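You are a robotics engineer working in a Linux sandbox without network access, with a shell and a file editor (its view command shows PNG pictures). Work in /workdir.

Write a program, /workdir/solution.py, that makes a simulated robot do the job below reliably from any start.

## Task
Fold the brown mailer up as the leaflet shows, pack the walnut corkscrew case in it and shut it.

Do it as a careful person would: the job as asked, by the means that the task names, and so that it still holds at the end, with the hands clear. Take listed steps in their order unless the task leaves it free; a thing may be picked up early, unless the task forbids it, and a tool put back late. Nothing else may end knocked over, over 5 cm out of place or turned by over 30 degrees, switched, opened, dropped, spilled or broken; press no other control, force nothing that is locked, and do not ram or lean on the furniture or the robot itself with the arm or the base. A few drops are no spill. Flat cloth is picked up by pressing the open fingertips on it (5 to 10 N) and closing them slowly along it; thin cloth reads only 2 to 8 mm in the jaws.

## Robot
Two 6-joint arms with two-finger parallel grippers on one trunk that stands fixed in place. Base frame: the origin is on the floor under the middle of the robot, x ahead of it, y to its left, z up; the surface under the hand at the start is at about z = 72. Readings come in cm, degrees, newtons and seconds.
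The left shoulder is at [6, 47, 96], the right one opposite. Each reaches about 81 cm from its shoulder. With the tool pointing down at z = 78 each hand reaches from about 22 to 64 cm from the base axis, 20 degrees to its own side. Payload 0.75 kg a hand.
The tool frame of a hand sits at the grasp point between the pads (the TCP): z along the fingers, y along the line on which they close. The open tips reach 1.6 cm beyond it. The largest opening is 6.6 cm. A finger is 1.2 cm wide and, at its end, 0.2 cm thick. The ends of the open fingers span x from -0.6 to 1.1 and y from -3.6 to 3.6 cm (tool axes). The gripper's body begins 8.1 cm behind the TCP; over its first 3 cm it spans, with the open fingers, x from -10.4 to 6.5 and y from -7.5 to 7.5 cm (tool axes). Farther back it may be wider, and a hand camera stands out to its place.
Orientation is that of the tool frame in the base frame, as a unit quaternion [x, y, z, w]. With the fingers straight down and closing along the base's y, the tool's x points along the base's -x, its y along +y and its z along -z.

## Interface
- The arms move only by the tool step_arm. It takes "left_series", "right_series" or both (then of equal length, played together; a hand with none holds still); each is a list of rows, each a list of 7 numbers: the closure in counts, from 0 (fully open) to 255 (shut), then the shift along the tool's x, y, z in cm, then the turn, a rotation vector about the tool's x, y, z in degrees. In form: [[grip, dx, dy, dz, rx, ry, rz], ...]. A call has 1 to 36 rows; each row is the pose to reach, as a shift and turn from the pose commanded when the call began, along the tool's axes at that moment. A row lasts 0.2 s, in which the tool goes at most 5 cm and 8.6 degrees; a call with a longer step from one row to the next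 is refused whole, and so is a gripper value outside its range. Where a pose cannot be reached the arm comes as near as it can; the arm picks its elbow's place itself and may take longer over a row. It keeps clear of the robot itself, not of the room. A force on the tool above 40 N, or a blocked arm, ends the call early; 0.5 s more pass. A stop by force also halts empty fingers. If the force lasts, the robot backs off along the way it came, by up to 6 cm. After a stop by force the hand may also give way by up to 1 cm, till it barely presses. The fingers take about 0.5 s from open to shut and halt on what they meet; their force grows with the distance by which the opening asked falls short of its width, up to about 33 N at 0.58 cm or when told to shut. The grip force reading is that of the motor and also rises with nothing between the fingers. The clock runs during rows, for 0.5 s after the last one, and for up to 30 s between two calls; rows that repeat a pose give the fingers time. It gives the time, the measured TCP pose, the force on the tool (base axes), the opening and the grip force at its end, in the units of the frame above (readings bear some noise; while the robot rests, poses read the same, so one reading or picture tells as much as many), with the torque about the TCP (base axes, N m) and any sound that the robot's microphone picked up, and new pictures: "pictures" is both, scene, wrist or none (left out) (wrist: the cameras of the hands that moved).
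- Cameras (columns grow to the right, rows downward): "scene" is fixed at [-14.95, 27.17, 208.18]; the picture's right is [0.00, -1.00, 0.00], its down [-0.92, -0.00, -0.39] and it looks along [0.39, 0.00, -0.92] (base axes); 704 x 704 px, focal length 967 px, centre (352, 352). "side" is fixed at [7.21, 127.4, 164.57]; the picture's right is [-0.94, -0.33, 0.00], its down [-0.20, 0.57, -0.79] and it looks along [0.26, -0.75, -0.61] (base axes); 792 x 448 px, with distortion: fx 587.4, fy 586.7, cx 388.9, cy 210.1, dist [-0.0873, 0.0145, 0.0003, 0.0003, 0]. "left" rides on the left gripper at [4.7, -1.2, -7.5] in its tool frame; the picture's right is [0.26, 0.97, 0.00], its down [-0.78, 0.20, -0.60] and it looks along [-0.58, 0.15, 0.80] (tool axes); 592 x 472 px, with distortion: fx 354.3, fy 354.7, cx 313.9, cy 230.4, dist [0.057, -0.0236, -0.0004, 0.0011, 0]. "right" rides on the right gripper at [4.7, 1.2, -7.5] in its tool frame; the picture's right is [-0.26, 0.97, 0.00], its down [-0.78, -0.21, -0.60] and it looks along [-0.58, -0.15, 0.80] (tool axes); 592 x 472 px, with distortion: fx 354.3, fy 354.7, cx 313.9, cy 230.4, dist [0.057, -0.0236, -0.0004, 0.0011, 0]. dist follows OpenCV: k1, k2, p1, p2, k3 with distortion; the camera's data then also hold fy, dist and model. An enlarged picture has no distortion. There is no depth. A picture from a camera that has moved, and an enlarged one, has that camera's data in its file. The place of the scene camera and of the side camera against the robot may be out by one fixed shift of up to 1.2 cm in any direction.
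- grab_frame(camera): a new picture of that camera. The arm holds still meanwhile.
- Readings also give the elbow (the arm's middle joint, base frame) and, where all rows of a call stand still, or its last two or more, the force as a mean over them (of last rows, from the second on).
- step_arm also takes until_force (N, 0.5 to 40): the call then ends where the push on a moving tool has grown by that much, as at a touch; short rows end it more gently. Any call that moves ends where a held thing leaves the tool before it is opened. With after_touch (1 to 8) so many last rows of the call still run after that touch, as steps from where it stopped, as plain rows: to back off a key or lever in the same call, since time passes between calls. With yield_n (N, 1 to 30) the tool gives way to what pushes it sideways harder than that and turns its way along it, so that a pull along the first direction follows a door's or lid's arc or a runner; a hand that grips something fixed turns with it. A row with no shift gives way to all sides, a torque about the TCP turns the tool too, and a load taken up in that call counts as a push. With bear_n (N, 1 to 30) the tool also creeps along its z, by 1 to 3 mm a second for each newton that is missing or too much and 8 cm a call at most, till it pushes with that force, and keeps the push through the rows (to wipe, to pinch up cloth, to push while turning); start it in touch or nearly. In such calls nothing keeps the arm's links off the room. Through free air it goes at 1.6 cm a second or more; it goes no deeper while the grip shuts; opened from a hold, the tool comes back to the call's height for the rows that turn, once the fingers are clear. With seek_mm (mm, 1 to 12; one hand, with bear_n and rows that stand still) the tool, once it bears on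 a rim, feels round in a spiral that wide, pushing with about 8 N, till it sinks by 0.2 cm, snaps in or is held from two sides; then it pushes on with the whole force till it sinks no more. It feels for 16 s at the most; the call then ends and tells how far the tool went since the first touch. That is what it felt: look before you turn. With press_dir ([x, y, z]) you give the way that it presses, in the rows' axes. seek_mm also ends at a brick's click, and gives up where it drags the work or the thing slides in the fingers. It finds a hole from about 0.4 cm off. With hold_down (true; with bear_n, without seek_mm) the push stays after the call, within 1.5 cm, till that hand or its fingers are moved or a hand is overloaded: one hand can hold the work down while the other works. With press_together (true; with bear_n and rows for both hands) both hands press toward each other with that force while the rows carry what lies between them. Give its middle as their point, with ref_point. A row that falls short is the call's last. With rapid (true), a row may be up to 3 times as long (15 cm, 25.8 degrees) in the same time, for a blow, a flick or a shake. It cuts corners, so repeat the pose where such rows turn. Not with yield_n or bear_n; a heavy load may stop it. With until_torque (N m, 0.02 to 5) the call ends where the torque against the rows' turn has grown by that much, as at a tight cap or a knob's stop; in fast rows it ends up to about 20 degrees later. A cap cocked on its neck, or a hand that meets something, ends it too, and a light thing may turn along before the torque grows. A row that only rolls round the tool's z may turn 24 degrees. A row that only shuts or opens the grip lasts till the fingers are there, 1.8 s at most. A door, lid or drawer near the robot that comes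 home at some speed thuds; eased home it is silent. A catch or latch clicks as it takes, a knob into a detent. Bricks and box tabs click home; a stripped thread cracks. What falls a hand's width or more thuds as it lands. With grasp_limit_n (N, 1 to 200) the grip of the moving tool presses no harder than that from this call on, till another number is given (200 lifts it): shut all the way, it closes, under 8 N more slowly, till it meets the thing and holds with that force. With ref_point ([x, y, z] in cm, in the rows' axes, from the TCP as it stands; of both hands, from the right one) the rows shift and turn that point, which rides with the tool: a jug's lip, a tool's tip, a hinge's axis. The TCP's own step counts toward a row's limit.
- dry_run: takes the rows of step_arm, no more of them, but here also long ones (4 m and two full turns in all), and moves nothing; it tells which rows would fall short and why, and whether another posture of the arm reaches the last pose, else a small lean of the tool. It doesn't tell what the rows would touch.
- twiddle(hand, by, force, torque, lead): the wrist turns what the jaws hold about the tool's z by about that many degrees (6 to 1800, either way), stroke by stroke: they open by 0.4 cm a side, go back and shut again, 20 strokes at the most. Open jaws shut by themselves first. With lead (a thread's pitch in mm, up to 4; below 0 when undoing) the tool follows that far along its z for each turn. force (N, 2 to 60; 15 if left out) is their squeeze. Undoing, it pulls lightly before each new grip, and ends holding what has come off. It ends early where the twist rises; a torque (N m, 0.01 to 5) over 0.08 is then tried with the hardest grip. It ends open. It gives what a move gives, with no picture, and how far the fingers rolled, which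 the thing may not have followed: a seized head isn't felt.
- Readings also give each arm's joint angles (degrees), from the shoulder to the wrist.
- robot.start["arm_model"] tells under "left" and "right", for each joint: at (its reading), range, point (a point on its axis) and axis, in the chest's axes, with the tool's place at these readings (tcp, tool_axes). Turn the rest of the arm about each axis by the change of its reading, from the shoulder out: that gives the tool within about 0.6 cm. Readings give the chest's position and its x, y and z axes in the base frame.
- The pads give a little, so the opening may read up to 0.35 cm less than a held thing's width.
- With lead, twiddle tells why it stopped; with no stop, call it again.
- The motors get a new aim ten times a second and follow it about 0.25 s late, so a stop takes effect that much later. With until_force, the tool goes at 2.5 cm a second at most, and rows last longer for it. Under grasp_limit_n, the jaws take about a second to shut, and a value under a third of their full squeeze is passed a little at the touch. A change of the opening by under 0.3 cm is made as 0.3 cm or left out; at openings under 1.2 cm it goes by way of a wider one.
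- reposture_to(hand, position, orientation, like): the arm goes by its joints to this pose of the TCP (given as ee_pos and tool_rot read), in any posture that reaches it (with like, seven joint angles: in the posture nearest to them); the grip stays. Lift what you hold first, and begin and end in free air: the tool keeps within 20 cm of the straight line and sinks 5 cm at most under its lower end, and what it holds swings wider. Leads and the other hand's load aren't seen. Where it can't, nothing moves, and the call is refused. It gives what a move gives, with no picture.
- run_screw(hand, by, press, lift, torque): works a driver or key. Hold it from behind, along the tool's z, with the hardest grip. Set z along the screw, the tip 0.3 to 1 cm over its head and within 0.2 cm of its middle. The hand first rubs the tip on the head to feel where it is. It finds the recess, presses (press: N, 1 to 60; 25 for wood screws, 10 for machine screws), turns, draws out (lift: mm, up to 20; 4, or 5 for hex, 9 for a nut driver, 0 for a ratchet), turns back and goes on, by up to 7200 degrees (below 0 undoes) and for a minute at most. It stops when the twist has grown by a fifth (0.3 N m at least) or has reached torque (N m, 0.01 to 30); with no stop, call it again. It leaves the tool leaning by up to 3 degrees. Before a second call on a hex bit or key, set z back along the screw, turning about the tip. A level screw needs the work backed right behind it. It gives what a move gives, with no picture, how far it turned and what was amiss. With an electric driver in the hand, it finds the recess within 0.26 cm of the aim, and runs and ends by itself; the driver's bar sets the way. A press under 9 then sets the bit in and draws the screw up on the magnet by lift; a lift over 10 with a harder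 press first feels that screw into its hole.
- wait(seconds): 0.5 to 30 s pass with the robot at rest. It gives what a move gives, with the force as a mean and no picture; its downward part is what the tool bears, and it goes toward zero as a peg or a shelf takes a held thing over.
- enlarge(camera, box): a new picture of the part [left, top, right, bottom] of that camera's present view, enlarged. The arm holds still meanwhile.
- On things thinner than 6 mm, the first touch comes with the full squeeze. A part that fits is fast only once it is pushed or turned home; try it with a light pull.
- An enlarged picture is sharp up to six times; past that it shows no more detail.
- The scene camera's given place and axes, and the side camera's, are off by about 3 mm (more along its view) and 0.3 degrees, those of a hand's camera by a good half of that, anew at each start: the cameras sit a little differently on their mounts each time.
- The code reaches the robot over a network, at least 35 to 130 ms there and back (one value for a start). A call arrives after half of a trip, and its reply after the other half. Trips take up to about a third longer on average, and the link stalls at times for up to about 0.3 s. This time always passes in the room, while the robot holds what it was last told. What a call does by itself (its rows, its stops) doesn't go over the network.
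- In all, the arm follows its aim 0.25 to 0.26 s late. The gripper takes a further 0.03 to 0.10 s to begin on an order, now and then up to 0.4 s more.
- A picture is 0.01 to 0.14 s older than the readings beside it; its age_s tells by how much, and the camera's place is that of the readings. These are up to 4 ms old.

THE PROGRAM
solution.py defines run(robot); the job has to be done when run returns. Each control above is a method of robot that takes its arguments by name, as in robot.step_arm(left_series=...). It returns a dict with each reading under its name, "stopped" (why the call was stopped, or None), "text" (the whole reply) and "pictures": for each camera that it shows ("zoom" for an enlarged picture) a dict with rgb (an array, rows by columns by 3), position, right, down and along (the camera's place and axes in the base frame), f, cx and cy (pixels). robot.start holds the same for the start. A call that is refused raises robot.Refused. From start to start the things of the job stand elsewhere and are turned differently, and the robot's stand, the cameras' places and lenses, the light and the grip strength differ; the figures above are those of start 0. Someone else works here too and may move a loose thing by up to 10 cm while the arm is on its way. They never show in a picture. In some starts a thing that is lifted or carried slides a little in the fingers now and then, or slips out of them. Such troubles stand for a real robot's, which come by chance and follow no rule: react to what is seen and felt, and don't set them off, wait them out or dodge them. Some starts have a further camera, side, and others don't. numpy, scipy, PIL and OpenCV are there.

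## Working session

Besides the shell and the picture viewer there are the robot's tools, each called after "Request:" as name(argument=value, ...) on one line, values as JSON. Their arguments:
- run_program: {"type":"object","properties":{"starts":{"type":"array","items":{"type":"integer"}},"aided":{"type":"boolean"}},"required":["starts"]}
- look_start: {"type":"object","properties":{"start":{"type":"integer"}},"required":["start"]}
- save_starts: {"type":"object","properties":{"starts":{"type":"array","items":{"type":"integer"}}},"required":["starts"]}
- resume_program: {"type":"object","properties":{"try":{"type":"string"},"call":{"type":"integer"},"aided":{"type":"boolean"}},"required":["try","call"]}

Start 0 reads:
time: 0.0
left_ee_pos: [37.21, 18.97, 102.71]
left_tool_rot: [0.001, 1.0, 0.005, -0.005]
left_wrist_force: [-0.8, 0.7, 0.2]
left_torque: [0.0, 0.03, 0.02]
left_finger_gap: 6.59
left_gripper_force: 0.1
left_joint angles: [41.9, 12.5, 0.0, 80.1, 0.0, 88.4, 41.8]
left_elbow: [15.1, 38.81, 123.98]
right_ee_pos: [40.42, -10.07, 94.88]
right_tool_rot: [-0.002, 1.0, -0.006, -0.005]
right_wrist_force: [-1.0, -0.5, 0.2]
right_torque: [0.02, 0.03, 0.02]
right_finger_gap: 6.59
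right_gripper_force: 0.0
right_joint angles: [47.1, 32.0, 0.0, 64.5, -0.1, 84.3, 46.8]
right_elbow: [20.29, -31.68, 118.31]
chest position: [0.0, -0.03, 95.99]
chest axes: [[1.0, 0.0, 0.0], [0.0, 1.0, 0.0], [0.0, 0.0, 1.0]]
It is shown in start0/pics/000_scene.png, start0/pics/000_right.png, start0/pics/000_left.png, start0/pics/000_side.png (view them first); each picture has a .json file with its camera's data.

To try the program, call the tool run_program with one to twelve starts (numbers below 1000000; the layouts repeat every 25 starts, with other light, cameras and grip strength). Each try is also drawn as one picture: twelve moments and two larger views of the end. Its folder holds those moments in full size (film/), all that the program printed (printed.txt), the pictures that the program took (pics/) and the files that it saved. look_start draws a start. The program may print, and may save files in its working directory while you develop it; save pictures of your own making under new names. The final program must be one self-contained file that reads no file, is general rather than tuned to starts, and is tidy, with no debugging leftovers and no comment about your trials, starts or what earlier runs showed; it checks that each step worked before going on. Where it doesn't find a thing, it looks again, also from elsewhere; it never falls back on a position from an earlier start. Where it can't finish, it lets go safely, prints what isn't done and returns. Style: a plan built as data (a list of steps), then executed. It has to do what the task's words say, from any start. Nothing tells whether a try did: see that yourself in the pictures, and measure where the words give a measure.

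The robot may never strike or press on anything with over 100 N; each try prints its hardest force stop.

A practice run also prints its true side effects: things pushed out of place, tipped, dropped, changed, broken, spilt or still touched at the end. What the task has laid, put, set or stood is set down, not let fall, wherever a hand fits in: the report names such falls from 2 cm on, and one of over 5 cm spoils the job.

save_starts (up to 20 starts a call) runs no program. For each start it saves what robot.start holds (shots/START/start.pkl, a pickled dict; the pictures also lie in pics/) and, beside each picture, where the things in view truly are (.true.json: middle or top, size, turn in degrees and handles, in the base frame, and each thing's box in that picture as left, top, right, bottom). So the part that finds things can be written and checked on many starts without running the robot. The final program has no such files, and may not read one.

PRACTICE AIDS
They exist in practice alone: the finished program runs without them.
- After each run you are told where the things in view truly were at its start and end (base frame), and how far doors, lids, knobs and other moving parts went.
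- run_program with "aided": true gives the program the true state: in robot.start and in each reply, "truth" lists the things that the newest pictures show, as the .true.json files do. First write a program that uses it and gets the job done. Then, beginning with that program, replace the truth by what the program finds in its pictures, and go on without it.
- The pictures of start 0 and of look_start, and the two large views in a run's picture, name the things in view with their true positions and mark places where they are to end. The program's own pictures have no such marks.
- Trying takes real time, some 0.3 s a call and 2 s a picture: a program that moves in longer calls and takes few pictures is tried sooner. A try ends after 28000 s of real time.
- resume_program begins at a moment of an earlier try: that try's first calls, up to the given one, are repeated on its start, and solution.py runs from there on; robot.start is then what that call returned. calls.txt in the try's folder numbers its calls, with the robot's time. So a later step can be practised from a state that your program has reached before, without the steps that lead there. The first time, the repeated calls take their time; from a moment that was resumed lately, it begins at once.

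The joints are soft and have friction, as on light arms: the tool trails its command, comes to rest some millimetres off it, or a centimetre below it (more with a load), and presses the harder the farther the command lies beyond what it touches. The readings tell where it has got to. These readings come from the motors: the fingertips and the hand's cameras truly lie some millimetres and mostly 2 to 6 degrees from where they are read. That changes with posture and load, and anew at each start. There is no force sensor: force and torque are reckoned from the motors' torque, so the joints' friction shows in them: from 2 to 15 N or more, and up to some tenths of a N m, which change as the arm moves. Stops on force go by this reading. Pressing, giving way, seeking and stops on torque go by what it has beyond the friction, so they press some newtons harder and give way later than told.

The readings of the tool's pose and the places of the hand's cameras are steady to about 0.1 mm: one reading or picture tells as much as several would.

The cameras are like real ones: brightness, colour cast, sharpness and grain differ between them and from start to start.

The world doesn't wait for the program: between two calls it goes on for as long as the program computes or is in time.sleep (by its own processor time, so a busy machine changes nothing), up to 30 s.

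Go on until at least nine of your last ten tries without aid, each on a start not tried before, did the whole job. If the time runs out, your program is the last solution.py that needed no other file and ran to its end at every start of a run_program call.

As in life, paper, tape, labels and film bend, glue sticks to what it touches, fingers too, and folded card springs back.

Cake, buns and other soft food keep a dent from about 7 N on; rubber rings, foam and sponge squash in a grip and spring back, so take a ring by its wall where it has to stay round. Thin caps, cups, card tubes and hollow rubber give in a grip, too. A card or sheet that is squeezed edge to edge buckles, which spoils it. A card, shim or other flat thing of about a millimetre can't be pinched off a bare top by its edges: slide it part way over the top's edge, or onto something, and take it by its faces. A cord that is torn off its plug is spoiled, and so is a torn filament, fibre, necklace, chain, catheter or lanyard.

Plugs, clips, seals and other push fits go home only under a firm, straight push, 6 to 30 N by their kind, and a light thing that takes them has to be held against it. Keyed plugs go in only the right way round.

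```bash
cd /workdir; ls -laR . | head -50; for f in start0/pics/*.json; do echo $f; cat $f; echo; done; nproc; free -g; python3 -V; pip list 2>/dev/null
```

```text
.:
total 16
drwxr-xr-x  4 agent agent 4096 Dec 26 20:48 .
drwxr-xr-x 22 root  root  4096 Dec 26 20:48 ..
drwxr-xr-x  2 agent agent 4096 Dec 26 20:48 pics
drwxr-xr-x  3 agent agent 4096 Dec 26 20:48 start0

./pics:
total 8
drwxr-xr-x 2 agent agent 4096 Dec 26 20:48 .
drwxr-xr-x 4 agent agent 4096 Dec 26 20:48 ..

./start0:
total 12
drwxr-xr-x 3 agent agent 4096 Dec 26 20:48 .
drwxr-xr-x 4 agent agent 4096 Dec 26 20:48 ..
drwxr-xr-x 2 agent agent 4096 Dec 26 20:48 pics

./start0/pics:
total 1944
drwxr-xr-x 2 agent agent   4096 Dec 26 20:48 .
drwxr-xr-x 3 agent agent   4096 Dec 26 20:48 ..
-rw-r--r-- 1 agent agent    274 Jan  1  1970 000_left.json
-rw-r--r-- 1 agent agent 332250 Jan  1  1970 000_left.png
-rw-r--r-- 1 agent agent    274 Jan  1  1970 000_right.json
-rw-r--r-- 1 agent agent 327815 Jan  1  1970 000_right.png
-rw-r--r-- 1 agent agent    194 Jan  1  1970 000_scene.json
-rw-r--r-- 1 agent agent 797517 Jan  1  1970 000_scene.png
-rw-r--r-- 1 agent agent    273 Jan  1  1970 000_side.json
-rw-r--r-- 1 agent agent 497036 Jan  1  1970 000_side.png
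start0/pics/000_left.json
{"position": [32.58, 17.71, 110.22], "right": [-0.2531, 0.9674, 0.0144], "down": [0.7828, 0.1961, 0.5906], "along": [0.5685, 0.1607, -0.8068], "f": 354.3, "cx": 313.9, "cy": 230.4, "fy": 354.7, "dist": [0.057, -0.0236, -0.0004, 0.0011, 0], "model": "radial", "age_s": 0.022}
start0/pics/000_right.json
{"position": [35.68, -8.76, 102.44], "right": [0.2533, 0.9673, -0.012], "down": [0.7815, -0.1973, 0.592], "along": [0.5703, -0.1593, -0.8058], "f": 354.3, "cx": 313.9, "cy": 230.4, "fy": 354.7, "dist": [0.057, -0.0236, -0.0004, 0.0011, 0], "model": "radial", "age_s": 0.034}
start0/pics/000_scene.json
{"position": [-14.95, 27.17, 208.18], "right": [0.0002, -1.0, 0.0], "down": [-0.9219, -0.0002, -0.3874], "along": [0.3874, 0.0001, -0.9219], "f": 967.1, "cx": 352.0, "cy": 352.0, "age_s": 0.106}
start0/pics/000_side.json
{"position": [7.21, 127.4, 164.57], "right": [-0.9441, -0.3297, 0.0], "down": [-0.2001, 0.5729, -0.7948], "along": [0.262, -0.7504, -0.6069], "f": 587.4, "cx": 388.9, "cy": 210.1, "fy": 586.7, "dist": [-0.0873, 0.0145, 0.0003, 0.0003, 0], "model": "radial", "age_s": 0.115}
2
               total        used        free      shared  buff/cache   available
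Mem:               3           0           3           0           0           3
Swap:              0           0           0
Python 3.13.15
```

View /workdir/start0/pics/000_scene.png

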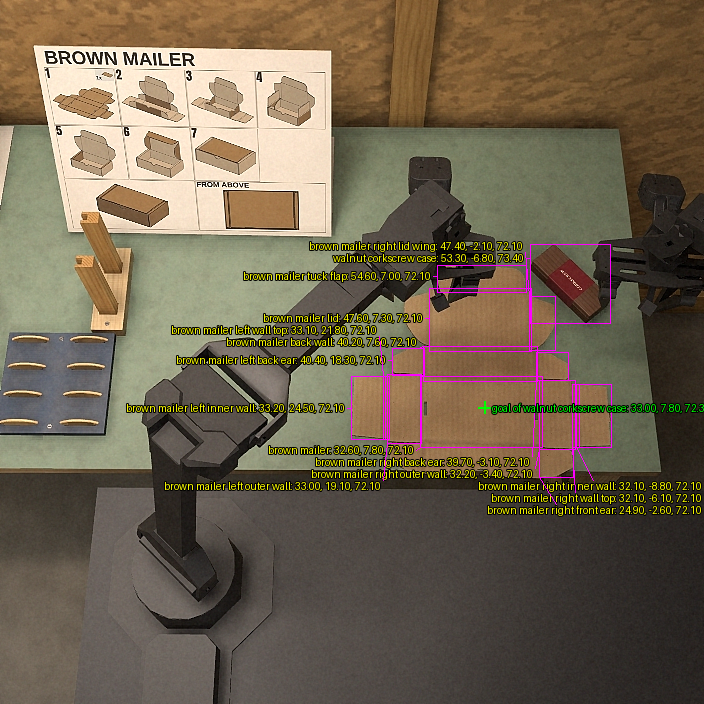

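View /workdir/start0/pics/000_right.png

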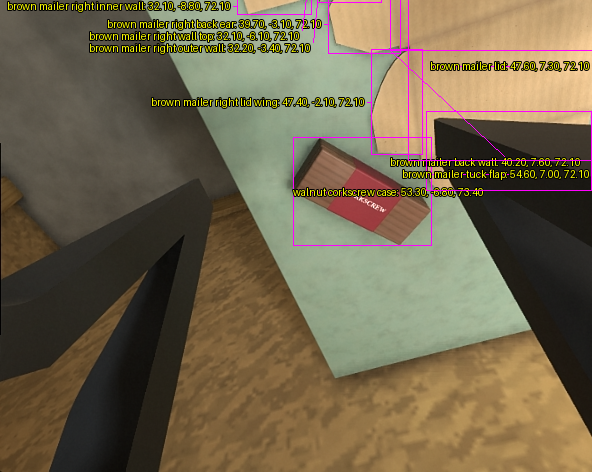

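View /workdir/start0/pics/000_left.png

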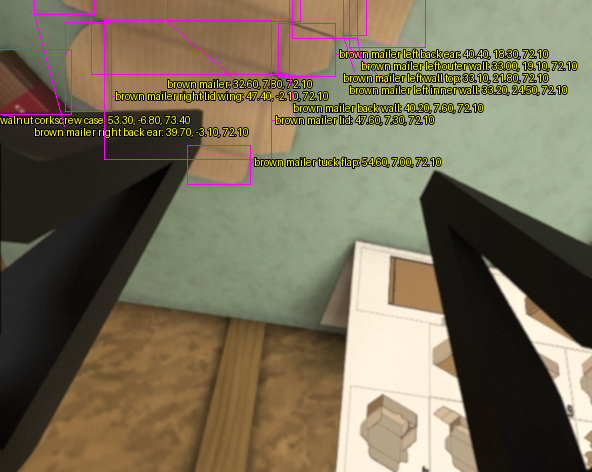

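View /workdir/start0/pics/000_side.png

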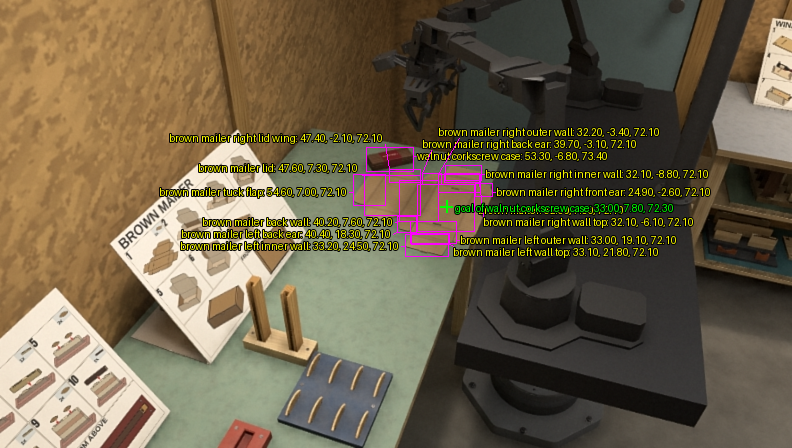

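Request:
save_starts(starts=[0,1,2,3,4,5,6,7,8,9,10,11,12,13,14,15,16,17,18,19])

```text
shots/0: start.pkl, pics/000_scene.true.json, pics/000_right.true.json, pics/000_left.true.json, pics/000_side.true.json
shots/1: start.pkl, pics/000_scene.true.json, pics/000_right.true.json, pics/000_left.true.json, pics/000_side.true.json
shots/2: start.pkl, pics/000_scene.true.json, pics/000_right.true.json, pics/000_left.true.json, pics/000_side.true.json
shots/3: start.pkl, pics/000_scene.true.json, pics/000_right.true.json, pics/000_left.true.json, pics/000_side.true.json
shots/4: start.pkl, pics/000_scene.true.json, pics/000_right.true.json, pics/000_left.true.json, pics/000_side.true.json
shots/5: start.pkl, pics/000_scene.true.json, pics/000_right.true.json, pics/000_left.true.json, pics/000_side.true.json
shots/6: start.pkl, pics/000_scene.true.json, pics/000_right.true.json, pics/000_left.true.json, pics/000_side.true.json
shots/7: start.pkl, pics/000_scene.true.json, pics/000_right.true.json, pics/000_left.true.json, pics/000_side.true.json
shots/8: start.pkl, pics/000_scene.true.json, pics/000_right.true.json, pics/000_left.true.json, pics/000_side.true.json
shots/9: start.pkl, pics/000_scene.true.json, pics/000_right.true.json, pics/000_left.true.json, pics/000_side.true.json
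shots/10: start.pkl, pics/000_scene.true.json, pics/000_right.true.json, pics/000_left.true.json, pics/000_side.true.json
shots/11: start.pkl, pics/000_scene.true.json, pics/000_right.true.json, pics/000_left.true.json, pics/000_side.true.json
shots/12: start.pkl, pics/000_scene.true.json, pics/000_right.true.json, pics/000_left.true.json, pics/000_side.true.json
shots/13: start.pkl, pics/000_scene.true.json, pics/000_right.true.json, pics/000_left.true.json, pics/000_side.true.json
shots/14: start.pkl, pics/000_scene.true.json, pics/000_right.true.json, pics/000_left.true.json, pics/000_side.true.json
shots/15: start.pkl, pics/000_scene.true.json, pics/000_right.true.json, pics/000_left.true.json, pics/000_side.true.json
shots/16: start.pkl, pics/000_scene.true.json, pics/000_right.true.json, pics/000_left.true.json, pics/000_side.true.json
shots/17: start.pkl, pics/000_scene.true.json, pics/000_right.true.json, pics/000_left.true.json, pics/000_side.true.json
shots/18: start.pkl, pics/000_scene.true.json, pics/000_right.true.json, pics/000_left.true.json, pics/000_side.true.json
shots/19: start.pkl, pics/000_scene.true.json, pics/000_right.true.json, pics/000_left.true.json, pics/000_side.true.json
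```

```bash
cd /workdir; ls -R shots | head -40; ls pics | head; python3 -c "import numpy, scipy, cv2, PIL; print(numpy.__version__, scipy.__version__, cv2.__version__, PIL.__version__)"; python3 -c "import matplotlib; print(matplotlib.__version__)"; python3 -c "import mujoco"; which gcc g++ cc
```

```text
shots:
0
1
10
11
12
13
14
15
16
17
18
19
2
3
4
5
6
7
8
9

shots/0:
pics
start.pkl

shots/0/pics:
000_left.json
000_left.png
000_left.true.json
000_right.json
000_right.png
000_right.true.json
000_scene.json
000_scene.png
000_scene.true.json
000_side.json
000_side.png
000_side.true.json

2.3.5 1.16.1 4.12.0 12.3.0Traceback (most recent call last):
  File "<string>", line 1, in <module>
    import matplotlib; print(matplotlib.__version__)
    ^^^^^^^^^^^^^^^^^
ModuleNotFoundError: No module named 'matplotlib'
which: no gcc in (/usr/local/sbin:/usr/local/bin:/usr/sbin:/usr/bin:/sbin:/bin)
which: no g++ in (/usr/local/sbin:/usr/local/bin:/usr/sbin:/usr/bin:/sbin:/bin)
which: no cc in (/usr/local/sbin:/usr/local/bin:/usr/sbin:/usr/bin:/sbin:/bin)
```

Request:
save_starts(starts=[20,21,22,23,24])

```text
shots/20: start.pkl, pics/000_scene.true.json, pics/000_right.true.json, pics/000_left.true.json, pics/000_side.true.json
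shots/21: start.pkl, pics/000_scene.true.json, pics/000_right.true.json, pics/000_left.true.json, pics/000_side.true.json
shots/22: start.pkl, pics/000_scene.true.json, pics/000_right.true.json, pics/000_left.true.json, pics/000_side.true.json
shots/23: start.pkl, pics/000_scene.true.json, pics/000_right.true.json, pics/000_left.true.json, pics/000_side.true.json
shots/24: start.pkl, pics/000_scene.true.json, pics/000_right.true.json, pics/000_left.true.json, pics/000_side.true.json
```

```bash
cd /workdir; python3 - <<'E'
import json,pickle
d=json.load(open('shots/0/pics/000_scene.true.json'))
print(type(d))
if isinstance(d,dict):
    for k,v in d.items():
        if isinstance(v,list):
            print(k)
            for x in v: print('  ',x)
        else: print(k,v)
else:
    for x in d: print(x)
s=pickle.load(open('shots/0/start.pkl','rb'))
for k,v in s.items():
    if k=='pictures':
        for c,p in v.items(): print(c,{a:(b if a!='rgb' else b.shape) for a,b in p.items()})
    else: print(k,':',v)
E
```

```text
<class 'dict'>
time_s 0.0
things
   {'name': 'brown mailer', 'centre': [32.6, 7.8, 72.1], 'size': [17.6, 10.3, 0.3], 'yaw': -92.0, 'tilt': 0, 'foot_top_z': [72.0, 72.3], 'box': [420, 376, 542, 447]}
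   {'name': 'walnut corkscrew case', 'centre': [53.3, -6.8, 73.4], 'size': [12.5, 4.8, 2.8], 'yaw': 40.0, 'tilt': 0, 'foot_top_z': [72.0, 74.8], 'box': [530, 244, 610, 323]}
   {'name': 'brown mailer inside', 'top': [33.0, 7.8, 72.3], 'size': [13.2, 7.6], 'yaw': -92.0}
   {'name': 'brown mailer right back ear', 'centre': [39.7, -3.1, 72.1], 'handles': [[39.2, -4.8, 72.1]], 'moves': 'turns', 'axis': [-1.0, 0.04, 0.0], 'pivot': [40.0, -0.9, 72.1], 'now': 0.0, 'shut_open': [90.0, 0.0], 'box': [536, 352, 568, 380]}
   {'name': 'brown mailer right inner wall', 'centre': [32.1, -8.8, 72.1], 'handles': [[32.0, -10.4, 72.1]], 'moves': 'turns', 'axis': [-1.0, 0.04, 0.0], 'pivot': [32.1, -6.5, 72.1], 'now': 0.0, 'shut_open': [90.0, 0.0], 'box': [576, 384, 611, 447]}
   {'name': 'brown mailer right wall top', 'centre': [32.1, -6.1, 72.1], 'moves': 'turns', 'axis': [-1.0, 0.04, 0.0], 'pivot': [32.2, -5.8, 72.1], 'now': 0.0, 'shut_open': [90.0, 0.0], 'box': [572, 384, 579, 447]}
   {'name': 'brown mailer right outer wall', 'centre': [32.2, -3.4, 72.1], 'moves': 'turns', 'axis': [-1.0, 0.04, 0.0], 'pivot': [32.3, -1.0, 72.1], 'now': -0.0, 'shut_open': [90.0, 0.0], 'box': [539, 380, 575, 449]}
   {'name': 'brown mailer right lid wing', 'centre': [47.4, -2.1, 72.1], 'handles': [[48.4, -3.5, 72.1]], 'moves': 'turns', 'axis': [-1.0, 0.04, 0.0], 'pivot': [47.1, -0.4, 72.1], 'now': 0.0, 'shut_open': [90.0, 0.0], 'box': [529, 296, 555, 350]}
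   {'name': 'brown mailer right front ear', 'centre': [24.9, -2.6, 72.1], 'handles': [[25.2, -4.3, 72.1]], 'moves': 'turns', 'axis': [-1.0, 0.04, 0.0], 'pivot': [24.7, -0.4, 72.1], 'now': -0.0, 'shut_open': [90.0, 0.0], 'box': [539, 449, 573, 477]}
   {'name': 'brown mailer back wall', 'centre': [40.2, 7.6, 72.1], 'moves': 'turns', 'axis': [-0.04, -1.0, 0.0], 'pivot': [37.8, 7.7, 72.1], 'now': -0.0, 'shut_open': [90.0, 0.0], 'box': [423, 346, 537, 381]}
   {'name': 'brown mailer lid', 'centre': [47.6, 7.3, 72.1], 'moves': 'turns', 'axis': [-0.04, -1.0, 0.0], 'pivot': [42.6, 7.5, 72.1], 'now': -0.0, 'shut_open': [90.0, 0.0], 'box': [429, 288, 531, 351]}
   {'name': 'brown mailer left back ear', 'centre': [40.4, 18.3, 72.1], 'handles': [[40.1, 20.0, 72.1]], 'moves': 'turns', 'axis': [1.0, -0.04, 0.0], 'pivot': [40.6, 16.1, 72.1], 'now': 0.0, 'shut_open': [90.0, 0.0], 'box': [392, 348, 424, 375]}
   {'name': 'brown mailer left outer wall', 'centre': [33.0, 19.1, 72.1], 'moves': 'turns', 'axis': [1.0, -0.04, 0.0], 'pivot': [33.0, 16.7, 72.1], 'now': -0.0, 'shut_open': [90.0, 0.0], 'box': [387, 374, 421, 443]}
   {'name': 'brown mailer left wall top', 'centre': [33.1, 21.8, 72.1], 'moves': 'turns', 'axis': [1.0, -0.04, 0.0], 'pivot': [33.1, 21.5, 72.1], 'now': -0.0, 'shut_open': [90.0, 0.0], 'box': [383, 376, 389, 439]}
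   {'name': 'brown mailer left inner wall', 'centre': [33.2, 24.5, 72.1], 'handles': [[33.3, 26.1, 72.1]], 'moves': 'turns', 'axis': [1.0, -0.04, 0.0], 'pivot': [33.2, 22.1, 72.1], 'now': 0.0, 'shut_open': [90.0, 0.0], 'box': [351, 376, 385, 439]}
   {'name': 'brown mailer tuck flap', 'centre': [54.6, 7.0, 72.1], 'handles': [[55.9, 7.0, 72.1]], 'moves': 'turns', 'axis': [-0.04, -1.0, 0.0], 'pivot': [52.5, 7.1, 72.1], 'now': 0.0, 'shut_open': [90.0, 0.0], 'box': [437, 265, 526, 292]}
stopped : None
text : time: 0.0
left_ee_pos: [37.21, 18.97, 102.71]
left_tool_rot: [0.001, 1.0, 0.005, -0.005]
left_wrist_force: [-0.8, 0.7, 0.2]
left_torque: [0.0, 0.03, 0.02]
left_finger_gap: 6.59
left_gripper_force: 0.1
left_joint angles: [41.9, 12.5, 0.0, 80.1, 0.0, 88.4, 41.8]
left_elbow: [15.1, 38.81, 123.98]
right_ee_pos: [40.42, -10.07, 94.88]
right_tool_rot: [-0.002, 1.0, -0.006, -0.005]
right_wrist_force: [-1.0, -0.5, 0.2]
right_torque: [0.02, 0.03, 0.02]
right_finger_gap: 6.59
right_gripper_force: 0.0
right_joint angles: [47.1, 32.0, 0.0, 64.5, -0.1, 84.3, 46.8]
right_elbow: [20.29, -31.68, 118.31]
chest position: [0.0, -0.03, 95.99]
chest axes: [[1.0, 0.0, 0.0], [0.0, 1.0, 0.0], [0.0, 0.0, 1.0]]
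time : 0.0
left_ee_pos : [37.21, 18.97, 102.71]
left_tool_rot : [0.001, 1.0, 0.005, -0.005]
left_wrist_force : [-0.8, 0.7, 0.2]
left_torque : [0.0, 0.03, 0.02]
left_finger_gap : 6.59
left_gripper_force : 0.1
left_joint angles : [41.9, 12.5, 0.0, 80.1, 0.0, 88.4, 41.8]
left_elbow : [15.1, 38.81, 123.98]
right_ee_pos : [40.42, -10.07, 94.88]
right_tool_rot : [-0.002, 1.0, -0.006, -0.005]
right_wrist_force : [-1.0, -0.5, 0.2]
right_torque : [0.02, 0.03, 0.02]
right_finger_gap : 6.59
right_gripper_force : 0.0
right_joint angles : [47.1, 32.0, 0.0, 64.5, -0.1, 84.3, 46.8]
right_elbow : [20.29, -31.68, 118.31]
chest position : [0.0, -0.03, 95.99]
chest axes : [[1.0, 0.0, 0.0], [0.0, 1.0, 0.0], [0.0, 0.0, 1.0]]
scene {'position': array([-14.95,  27.17, 208.18]), 'right': array([ 2.e-04, -1.e+00,  0.e+00]), 'down': array([-9.219e-01, -2.000e-04, -3.874e-01]), 'along': array([ 3.874e-01,  1.000e-04, -9.219e-01]), 'f': 967.1, 'cx': 352.0, 'cy': 352.0, 'age_s': 0.106, 'rgb': (704, 704, 3)}
right {'position': array([ 35.68,  -8.76, 102.44]), 'right': array([ 0.2533,  0.9673, -0.012 ]), 'down': array([ 0.7815, -0.1973,  0.592 ]), 'along': array([ 0.5703, -0.1593, -0.8058]), 'f': 354.3, 'cx': 313.9, 'cy': 230.4, 'fy': 354.7, 'dist': array([ 0.057 , -0.0236, -0.0004,  0.0011,  0.    ]), 'model': 'radial', 'age_s': 0.034, 'rgb': (472, 592, 3)}
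left {'position': array([ 32.58,  17.71, 110.22]), 'right': array([-0.2531,  0.9674,  0.0144]), 'down': array([0.7828, 0.1961, 0.5906]), 'along': array([ 0.5685,  0.1607, -0.8068]), 'f': 354.3, 'cx': 313.9, 'cy': 230.4, 'fy': 354.7, 'dist': array([ 0.057 , -0.0236, -0.0004,  0.0011,  0.    ]), 'model': 'radial', 'age_s': 0.022, 'rgb': (472, 592, 3)}
side {'position': array([  7.21, 127.4 , 164.57]), 'right': array([-0.9441, -0.3297,  0.    ]), 'down': array([-0.2001,  0.5729, -0.7948]), 'along': array([ 0.262 , -0.7504, -0.6069]), 'f': 587.4, 'cx': 388.9, 'cy': 210.1, 'fy': 586.7, 'dist': array([-0.0873,  0.0145,  0.0003,  0.0003,  0.    ]), 'model': 'radial', 'age_s': 0.115, 'rgb': (448, 792, 3)}
arm_model : {'left': {'at': [41.94, 12.45, 0.0, 80.06, -0.03, 88.38, 41.76], 'range': [[-175.0, 175.0], [-104.0, 70.0], [0.0, 0.0], [2.0, 178.0], [-175.0, 175.0], [-105.0, 126.0], [-175.0, 175.0]], 'point': [[6.0, 47.0, -4.8], [6.0, 47.0, 0.0], [6.0, 47.0, 0.0], [15.14, 38.79, 28.01], [30.0, 25.44, 27.13], [37.43, 18.76, 26.69], [37.32, 18.87, 16.22]], 'axis': [[0.0, 0.0, -1.0], [0.6683, 0.7439, 0.0], [0.0, 0.0, 0.0], [0.6683, 0.7439, 0.0], [-0.7432, 0.6677, 0.0439], [0.6683, 0.7439, 0.0005], [0.0112, -0.0108, 0.9999]], 'slides': [False, False, False, False, False, False, False], 'tcp': [37.22, 18.97, 6.72], 'tool_axes': [[-0.9999, 0.0022, 0.0104], [0.0023, 0.9999, 0.0107], [-0.0104, 0.0108, -0.9999]]}, 'right': {'at': [47.07, 32.03, 0.0, 64.49, -0.07, 84.33, 46.81], 'range': [[-175.0, 175.0], [-104.0, 70.0], [0.0, 0.0], [2.0, 178.0], [-175.0, 175.0], [-105.0, 126.0], [-175.0, 175.0]], 'point': [[6.0, -47.0, -4.81], [6.0, -47.0, 0.0], [6.0, -47.0, 0.0], [20.28, -31.65, 22.27], [33.81, -17.1, 20.0], [40.58, -9.83, 18.87], [40.48, -9.95, 8.39]], 'axis': [[0.0, 0.0, 1.0], [-0.7322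, 0.6811, 0.0], [0.0, 0.0, 0.0], [-0.7322, 0.6811, 0.0], [0.6767, 0.7275, -0.1136], [-0.7323, 0.681, -0.0012], [-0.0093, -0.0117, -0.9999]], 'slides': [False, False, False, False, False, False, False], 'tcp': [40.4, -10.06, -1.11], 'tool_axes': [[-1.0, -0.0039, 0.0086], [-0.004, 0.9999, -0.0117], [-0.0085, -0.0117, -0.9999]]}}
```

View /workdir/shots/0/pics/000_scene.png

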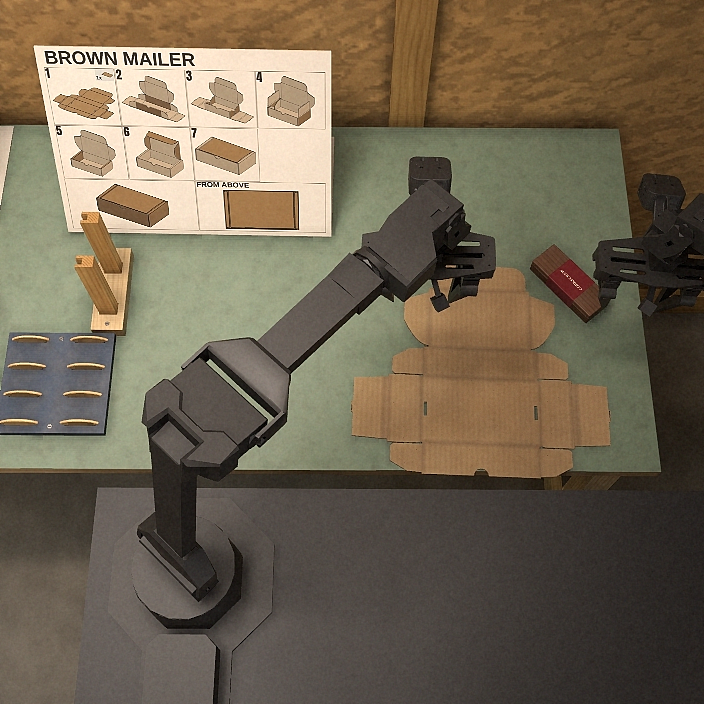

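```bash
cd /workdir; mkdir -p v; python3 - <<'E'
import json,pickle,cv2,numpy as np
ims=[]
for s in range(25):
    im=cv2.imread(f'shots/{s}/pics/000_scene.png')
    im=cv2.resize(im,(400,400),interpolation=cv2.INTER_AREA)
    cv2.putText(im,str(s),(5,390),0,1,(0,255,255),2)
    ims.append(im)
    d=json.load(open(f'shots/{s}/pics/000_scene.true.json'))
    st=pickle.load(open(f'shots/{s}/start.pkl','rb'))
    print(s, list(st['pictures']), st['pictures']['scene']['rgb'].shape, st['pictures']['scene']['position'], st['pictures']['scene']['f'])
    for t in d['things']:
        if 'size' in t: print('    ',t['name'],t.get('centre',t.get('top')),t['size'],t['yaw'])
for k in range(2):
    sub=ims[k*12:k*12+12]
    cv2.imwrite(f'v/m{k}.png',np.vstack([np.hstack(sub[i*4:i*4+4]) for i in range(3)]))
E
```

```text
0 ['scene', 'right', 'left', 'side'] (704, 704, 3) [-14.95  27.17 208.18] 967.1
     brown mailer [32.6, 7.8, 72.1] [17.6, 10.3, 0.3] -92.0
     walnut corkscrew case [53.3, -6.8, 73.4] [12.5, 4.8, 2.8] 40.0
     brown mailer inside [33.0, 7.8, 72.3] [13.2, 7.6] -92.0
1 ['scene', 'right', 'left', 'side'] (704, 704, 3) [ 58.23  26.9  178.69] 691.2
     brown mailer [35.9, 11.2, 72.1] [17.6, 10.3, 0.3] -110.0
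     walnut corkscrew case [45.2, -14.8, 73.4] [12.5, 4.8, 2.8] 155.0
     brown mailer inside [36.3, 11.1, 72.3] [13.2, 7.6] -110.0
2 ['scene', 'right', 'left', 'side'] (704, 704, 3) [  7.79  11.74 177.08] 641.8
     brown mailer [29.2, 1.5, 72.1] [17.6, 10.3, 0.3] -78.0
     walnut corkscrew case [58.2, -10.7, 73.4] [12.5, 4.8, 2.8] 57.0
     brown mailer inside [29.6, 1.6, 72.3] [13.2, 7.6] -78.0
3 ['scene', 'right', 'left', 'side'] (704, 704, 3) [  3.03   1.27 206.7 ] 967.1
     brown mailer [37.5, 12.0, 72.1] [17.6, 10.3, 0.3] -67.0
     walnut corkscrew case [50.6, -14.5, 73.4] [12.5, 4.8, 2.8] -172.0
     brown mailer inside [37.9, 12.2, 72.3] [13.2, 7.6] -67.0
4 ['scene', 'right', 'left', 'side'] (704, 704, 3) [ -4.88   3.2  174.79] 700.8
     brown mailer [29.2, 2.7, 72.1] [17.6, 10.3, 0.3] -59.0
     walnut corkscrew case [46.6, -16.3, 73.4] [12.5, 4.8, 2.8] 52.0
     brown mailer inside [29.5, 2.9, 72.3] [13.2, 7.6] -59.0
5 ['scene', 'right', 'left', 'side'] (704, 704, 3) [ 41.86   8.95 180.42] 598.6
     brown mailer [26.6, 11.9, 72.1] [17.6, 10.3, 0.3] -83.0
     walnut corkscrew case [42.8, -10.9, 73.4] [12.5, 4.8, 2.8] 38.0
     brown mailer inside [27.0, 11.9, 72.3] [13.2, 7.6] -83.0
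6 ['scene', 'right', 'left', 'side'] (704, 704, 3) [ 19.14   9.71 173.61] 778.3
     brown mailer [36.1, 21.1, 72.1] [17.6, 10.3, 0.3] -90.0
     walnut corkscrew case [56.8, -0.1, 73.4] [12.5, 4.8, 2.8] -151.0
     brown mailer inside [36.5, 21.1, 72.3] [13.2, 7.6] -90.0
7 ['scene', 'right', 'left', 'side'] (704, 704, 3) [  1.74   7.48 176.84] 765.0
     brown mailer [32.7, 9.1, 72.1] [17.6, 10.3, 0.3] -78.0
     walnut corkscrew case [43.7, -10.1, 73.4] [12.5, 4.8, 2.8] -134.0
     brown mailer inside [33.1, 9.1, 72.3] [13.2, 7.6] -78.0
8 ['scene', 'right', 'left', 'side'] (704, 704, 3) [-12.86  20.85 204.19] 874.8
     brown mailer [38.2, 11.8, 72.1] [17.6, 10.3, 0.3] -90.0
     walnut corkscrew case [39.7, -17.5, 73.4] [12.5, 4.8, 2.8] -24.0
     brown mailer inside [38.6, 11.8, 72.3] [13.2, 7.6] -90.0
9 ['scene', 'right', 'left', 'side'] (704, 704, 3) [ 14.94  27.8  178.13] 588.4
     brown mailer [37.6, 7.9, 72.1] [17.6, 10.3, 0.3] 12.0
     walnut corkscrew case [44.0, -13.7, 73.4] [12.5, 4.8, 2.8] -29.0
     brown mailer inside [37.5, 8.3, 72.3] [13.2, 7.6] 12.0
10 ['scene', 'right', 'left', 'side'] (704, 704, 3) [-12.8   10.38 202.3 ] 870.6
     brown mailer [28.2, -6.7, 72.1] [17.6, 10.3, 0.3] -71.0
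     walnut corkscrew case [61.0, -13.0, 73.4] [12.5, 4.8, 2.8] -160.0
     brown mailer inside [28.6, -6.5, 72.3] [13.2, 7.6] -71.0
11 ['scene', 'right', 'left', 'side'] (704, 704, 3) [  4.62  32.47 175.09] 680.5
     brown mailer [36.6, 15.6, 72.1] [17.6, 10.3, 0.3] -62.0
     walnut corkscrew case [55.6, -7.8, 73.4] [12.5, 4.8, 2.8] -121.0
     brown mailer inside [37.0, 15.7, 72.3] [13.2, 7.6] -62.0
12 ['scene', 'right', 'left', 'side'] (704, 704, 3) [ 11.52   8.89 175.18] 763.9
     brown mailer [28.3, 13.0, 72.1] [17.6, 10.3, 0.3] -50.0
     walnut corkscrew case [43.9, -9.5, 73.4] [12.5, 4.8, 2.8] 173.0
     brown mailer inside [28.6, 13.3, 72.3] [13.2, 7.6] -50.0
13 ['scene', 'right', 'left', 'side'] (704, 704, 3) [ 11.65  36.52 176.94] 640.5
     brown mailer [34.7, 7.7, 72.1] [17.6, 10.3, 0.3] -81.0
     walnut corkscrew case [55.5, -11.3, 73.4] [12.5, 4.8, 2.8] 104.0
     brown mailer inside [35.1, 7.7, 72.3] [13.2, 7.6] -81.0
14 ['scene', 'right', 'left', 'side'] (704, 704, 3) [ 11.12  -7.36 180.08] 673.1
     brown mailer [26.0, 4.4, 72.1] [17.6, 10.3, 0.3] -92.0
     walnut corkscrew case [53.1, -17.3, 73.4] [12.5, 4.8, 2.8] 91.0
     brown mailer inside [26.4, 4.4, 72.3] [13.2, 7.6] -92.0
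15 ['scene', 'right', 'left', 'side'] (704, 704, 3) [-19.31  -4.86 226.81] 668.0
     brown mailer [37.2, 21.7, 72.1] [17.6, 10.3, 0.3] -87.0
     walnut corkscrew case [52.7, 0.7, 73.4] [12.5, 4.8, 2.8] -71.0
     brown mailer inside [37.6, 21.8, 72.3] [13.2, 7.6] -87.0
16 ['scene', 'right', 'left', 'side'] (704, 704, 3) [-14.96  28.68 203.68] 908.2
     brown mailer [34.7, 10.4, 72.1] [17.6, 10.3, 0.3] -79.0
     walnut corkscrew case [50.5, -5.2, 73.4] [12.5, 4.8, 2.8] 175.0
     brown mailer inside [35.1, 10.5, 72.3] [13.2, 7.6] -79.0
17 ['scene', 'right', 'left', 'side'] (704, 704, 3) [ 48.64  -1.59 204.23] 914.6
     brown mailer [40.1, 27.0, 72.1] [17.6, 10.3, 0.3] -83.0
     walnut corkscrew case [50.1, 1.7, 73.4] [12.5, 4.8, 2.8] 177.0
     brown mailer inside [40.5, 27.0, 72.3] [13.2, 7.6] -83.0
     grooved oak batten [48.0, 69.0, 81.1] [2.6, 1.8, 17.0] -90.0
     grooved oak batten [55.0, 69.0, 81.1] [2.6, 1.8, 17.0] -90.0
     oval beech biscuit [34.3, 71.6, 73.7] [5.6, 0.4, 2.3] -90.0
     oval beech biscuit [38.7, 71.6, 73.7] [5.6, 0.4, 2.3] -90.0
18 ['scene', 'right', 'left', 'side'] (704, 704, 3) [  7.8   17.51 176.69] 667.1
     brown mailer [34.6, 10.1, 72.1] [17.6, 10.3, 0.3] -90.0
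     walnut corkscrew case [54.7, -15.9, 73.4] [12.5, 4.8, 2.8] -177.0
     brown mailer inside [35.0, 10.1, 72.3] [13.2, 7.6] -90.0
19 ['scene', 'right', 'left', 'side'] (704, 704, 3) [ 18.93  16.13 178.87] 520.1
     brown mailer [33.7, 14.2, 72.1] [17.6, 10.3, 0.3] -107.0
     walnut corkscrew case [58.9, -11.6, 73.4] [12.5, 4.8, 2.8] 161.0
     brown mailer inside [34.1, 14.1, 72.3] [13.2, 7.6] -107.0
20 ['scene', 'right', 'left', 'side'] (704, 704, 3) [ -4.76   5.51 210.51] 967.1
     brown mailer [32.7, 11.6, 72.1] [17.6, 10.3, 0.3] -111.0
     walnut corkscrew case [49.4, -10.0, 73.4] [12.5, 4.8, 2.8] -103.0
     brown mailer inside [33.1, 11.4, 72.3] [13.2, 7.6] -111.0
21 ['scene', 'right', 'left', 'side'] (704, 704, 3) [  2.96 -18.54 204.44] 967.1
     brown mailer [30.7, 8.2, 72.1] [17.6, 10.3, 0.3] -58.0
     walnut corkscrew case [46.4, -10.3, 73.4] [12.5, 4.8, 2.8] -119.0
     brown mailer inside [31.0, 8.4, 72.3] [13.2, 7.6] -58.0
22 ['scene', 'right', 'left', 'side'] (704, 704, 3) [ 31.93  -9.36 173.64] 686.1
     brown mailer [30.2, 14.0, 72.1] [17.6, 10.3, 0.3] -95.0
     walnut corkscrew case [43.4, -14.2, 73.4] [12.5, 4.8, 2.8] 23.0
     brown mailer inside [30.6, 13.9, 72.3] [13.2, 7.6] -95.0
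     mailer leaflet [60.6, 43.2, 85.3] [42.0, 19.3, 26.5] -86.0
23 ['scene', 'right', 'left', 'side'] (704, 704, 3) [ 52.36 -14.14 200.81] 840.6
     brown mailer [36.8, 9.0, 72.1] [17.6, 10.3, 0.3] -62.0
     walnut corkscrew case [59.2, -11.9, 73.4] [12.5, 4.8, 2.8] 135.0
     brown mailer inside [37.2, 9.2, 72.3] [13.2, 7.6] -62.0
     grooved oak batten [48.0, 54.0, 81.1] [2.6, 1.8, 17.0] -90.0
24 ['scene', 'right', 'left', 'side'] (704, 704, 3) [ 13.73 -15.87 199.9 ] 518.2
     brown mailer [31.6, 12.9, 72.1] [17.6, 10.3, 0.3] -105.0
     walnut corkscrew case [58.9, -4.7, 73.4] [12.5, 4.8, 2.8] 19.0
     brown mailer inside [32.0, 12.8, 72.3] [13.2, 7.6] -105.0
     mailer leaflet [65.5, 42.2, 85.3] [42.0, 19.3, 26.5] -96.0
     grooved oak batten [43.0, 59.0, 81.1] [2.6, 1.8, 17.0] -90.0
     grooved oak batten [50.0, 59.0, 81.1] [2.6, 1.8, 17.0] -90.0
```

View /workdir/v/m0.png

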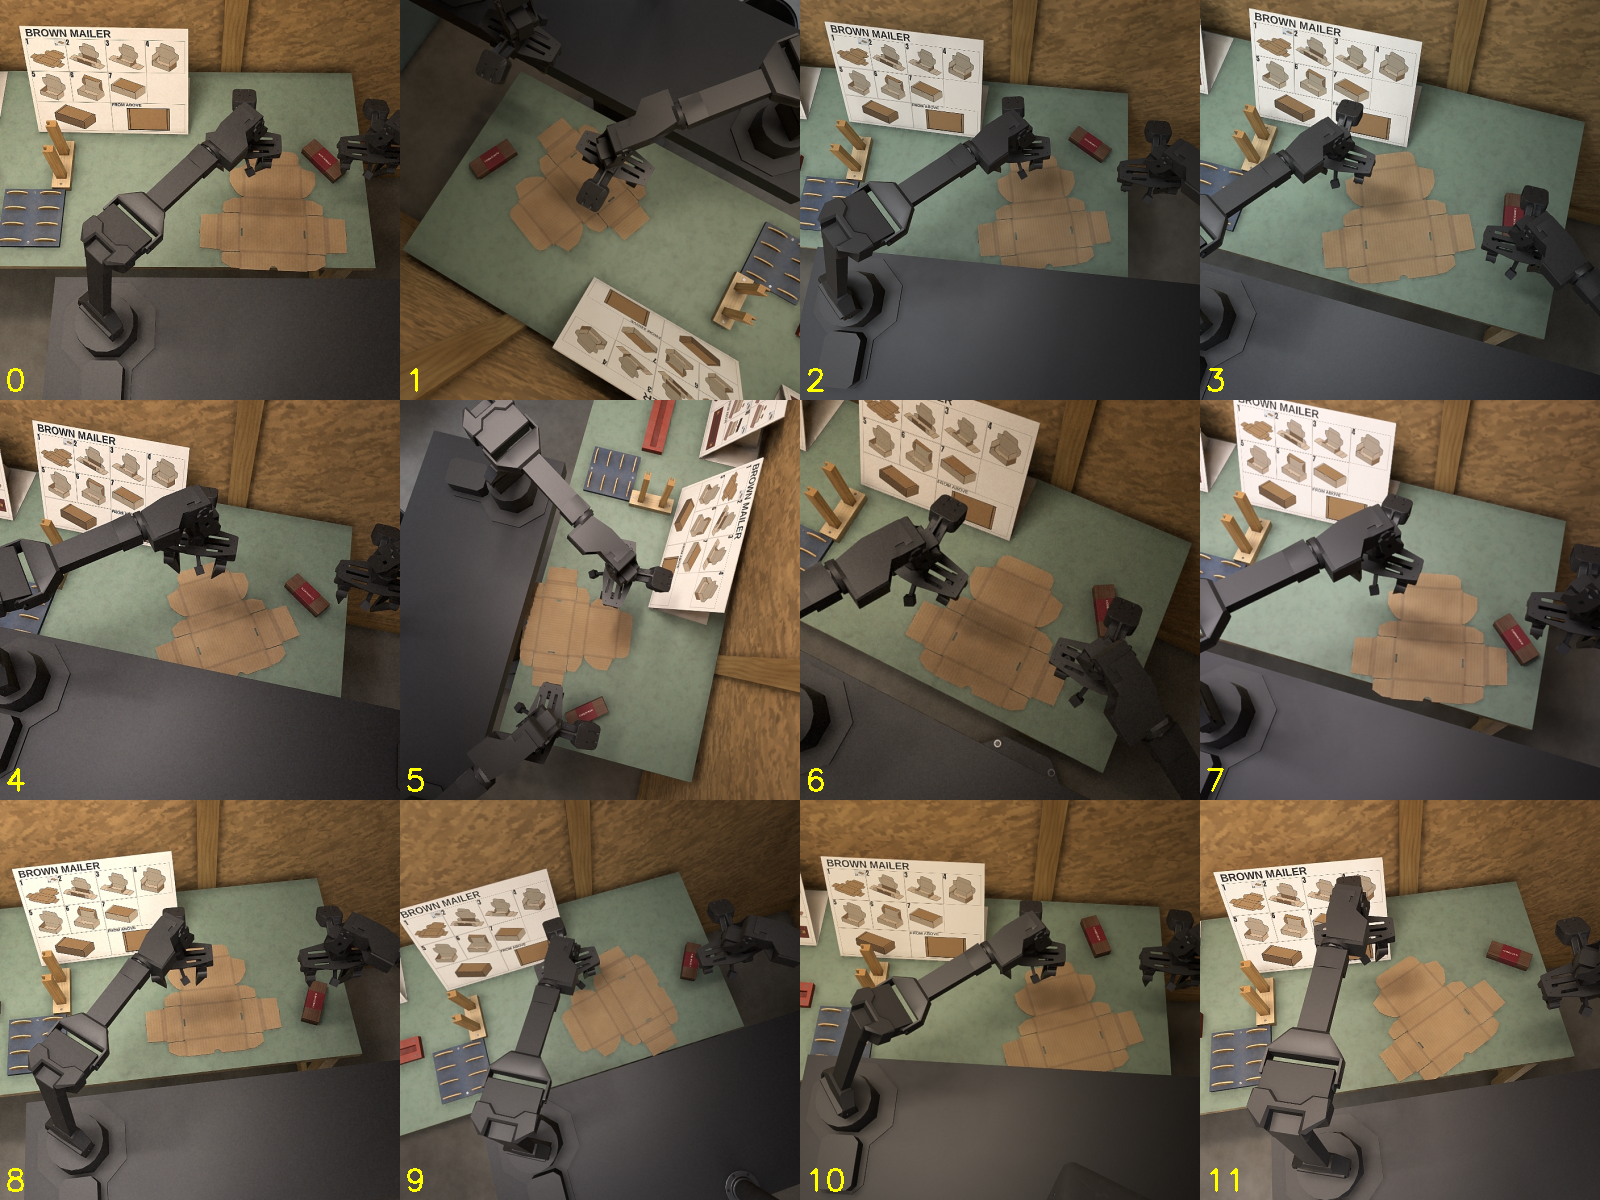

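View /workdir/v/m1.png

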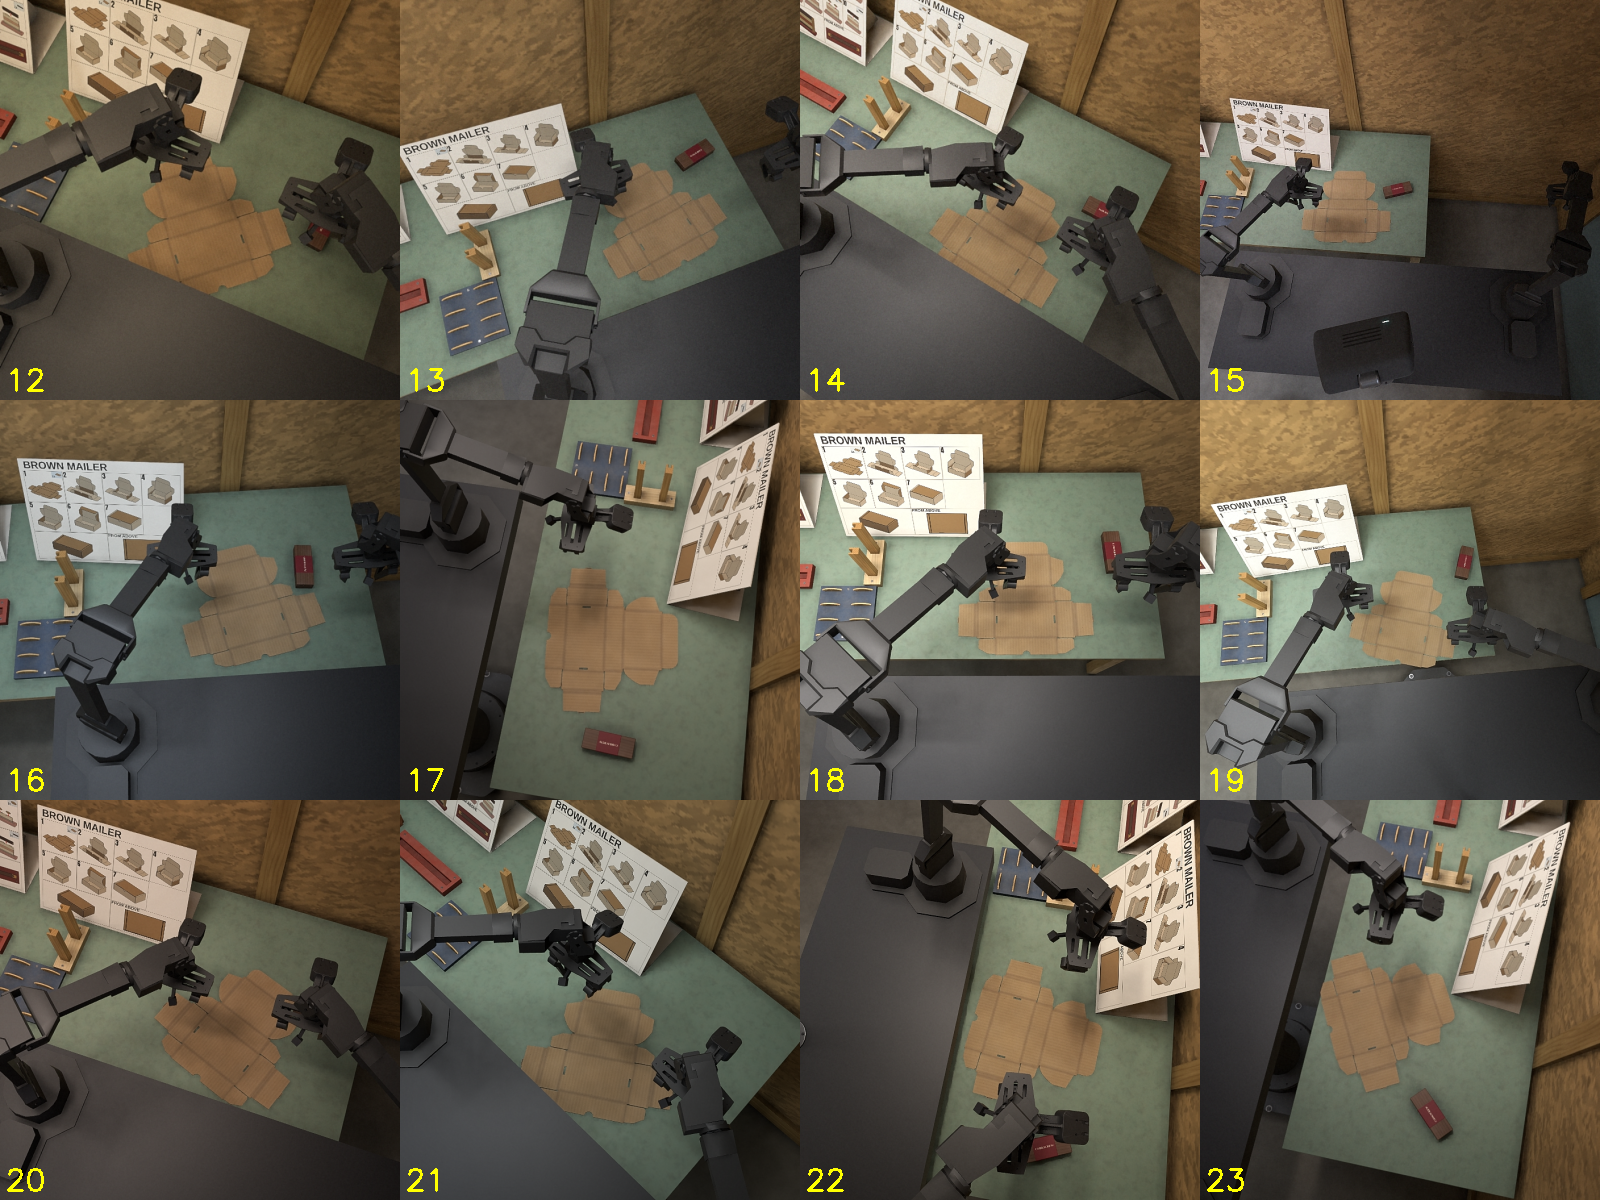

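```bash
cd /workdir; cat > solution.py <<'E'
import cv2, numpy as np
def run(robot):
    print(dir(robot))
    print(robot.start.get('truth'))
    for box in ([35,45,190,200],[185,45,340,200],[60,120,215,275],[180,120,335,275]):
        r=robot.enlarge(camera='scene',box=box)
    r=robot.enlarge(camera='scene',box=[340,240,620,520])
    print(r['text'])
    print({k:v for k,v in r['pictures']['zoom'].items() if k!='rgb'})
    r=robot.enlarge(camera='scene',box=[340,340,480,480])
    r=robot.enlarge(camera='scene',box=[480,340,620,480])
    r=robot.enlarge(camera='scene',box=[380,140,560,320])
    r=robot.enlarge(camera='side',box=[360,0,540,140])
    r=robot.enlarge(camera='side',box=[340,130,520,270])
E
```

```text
(no output)
```

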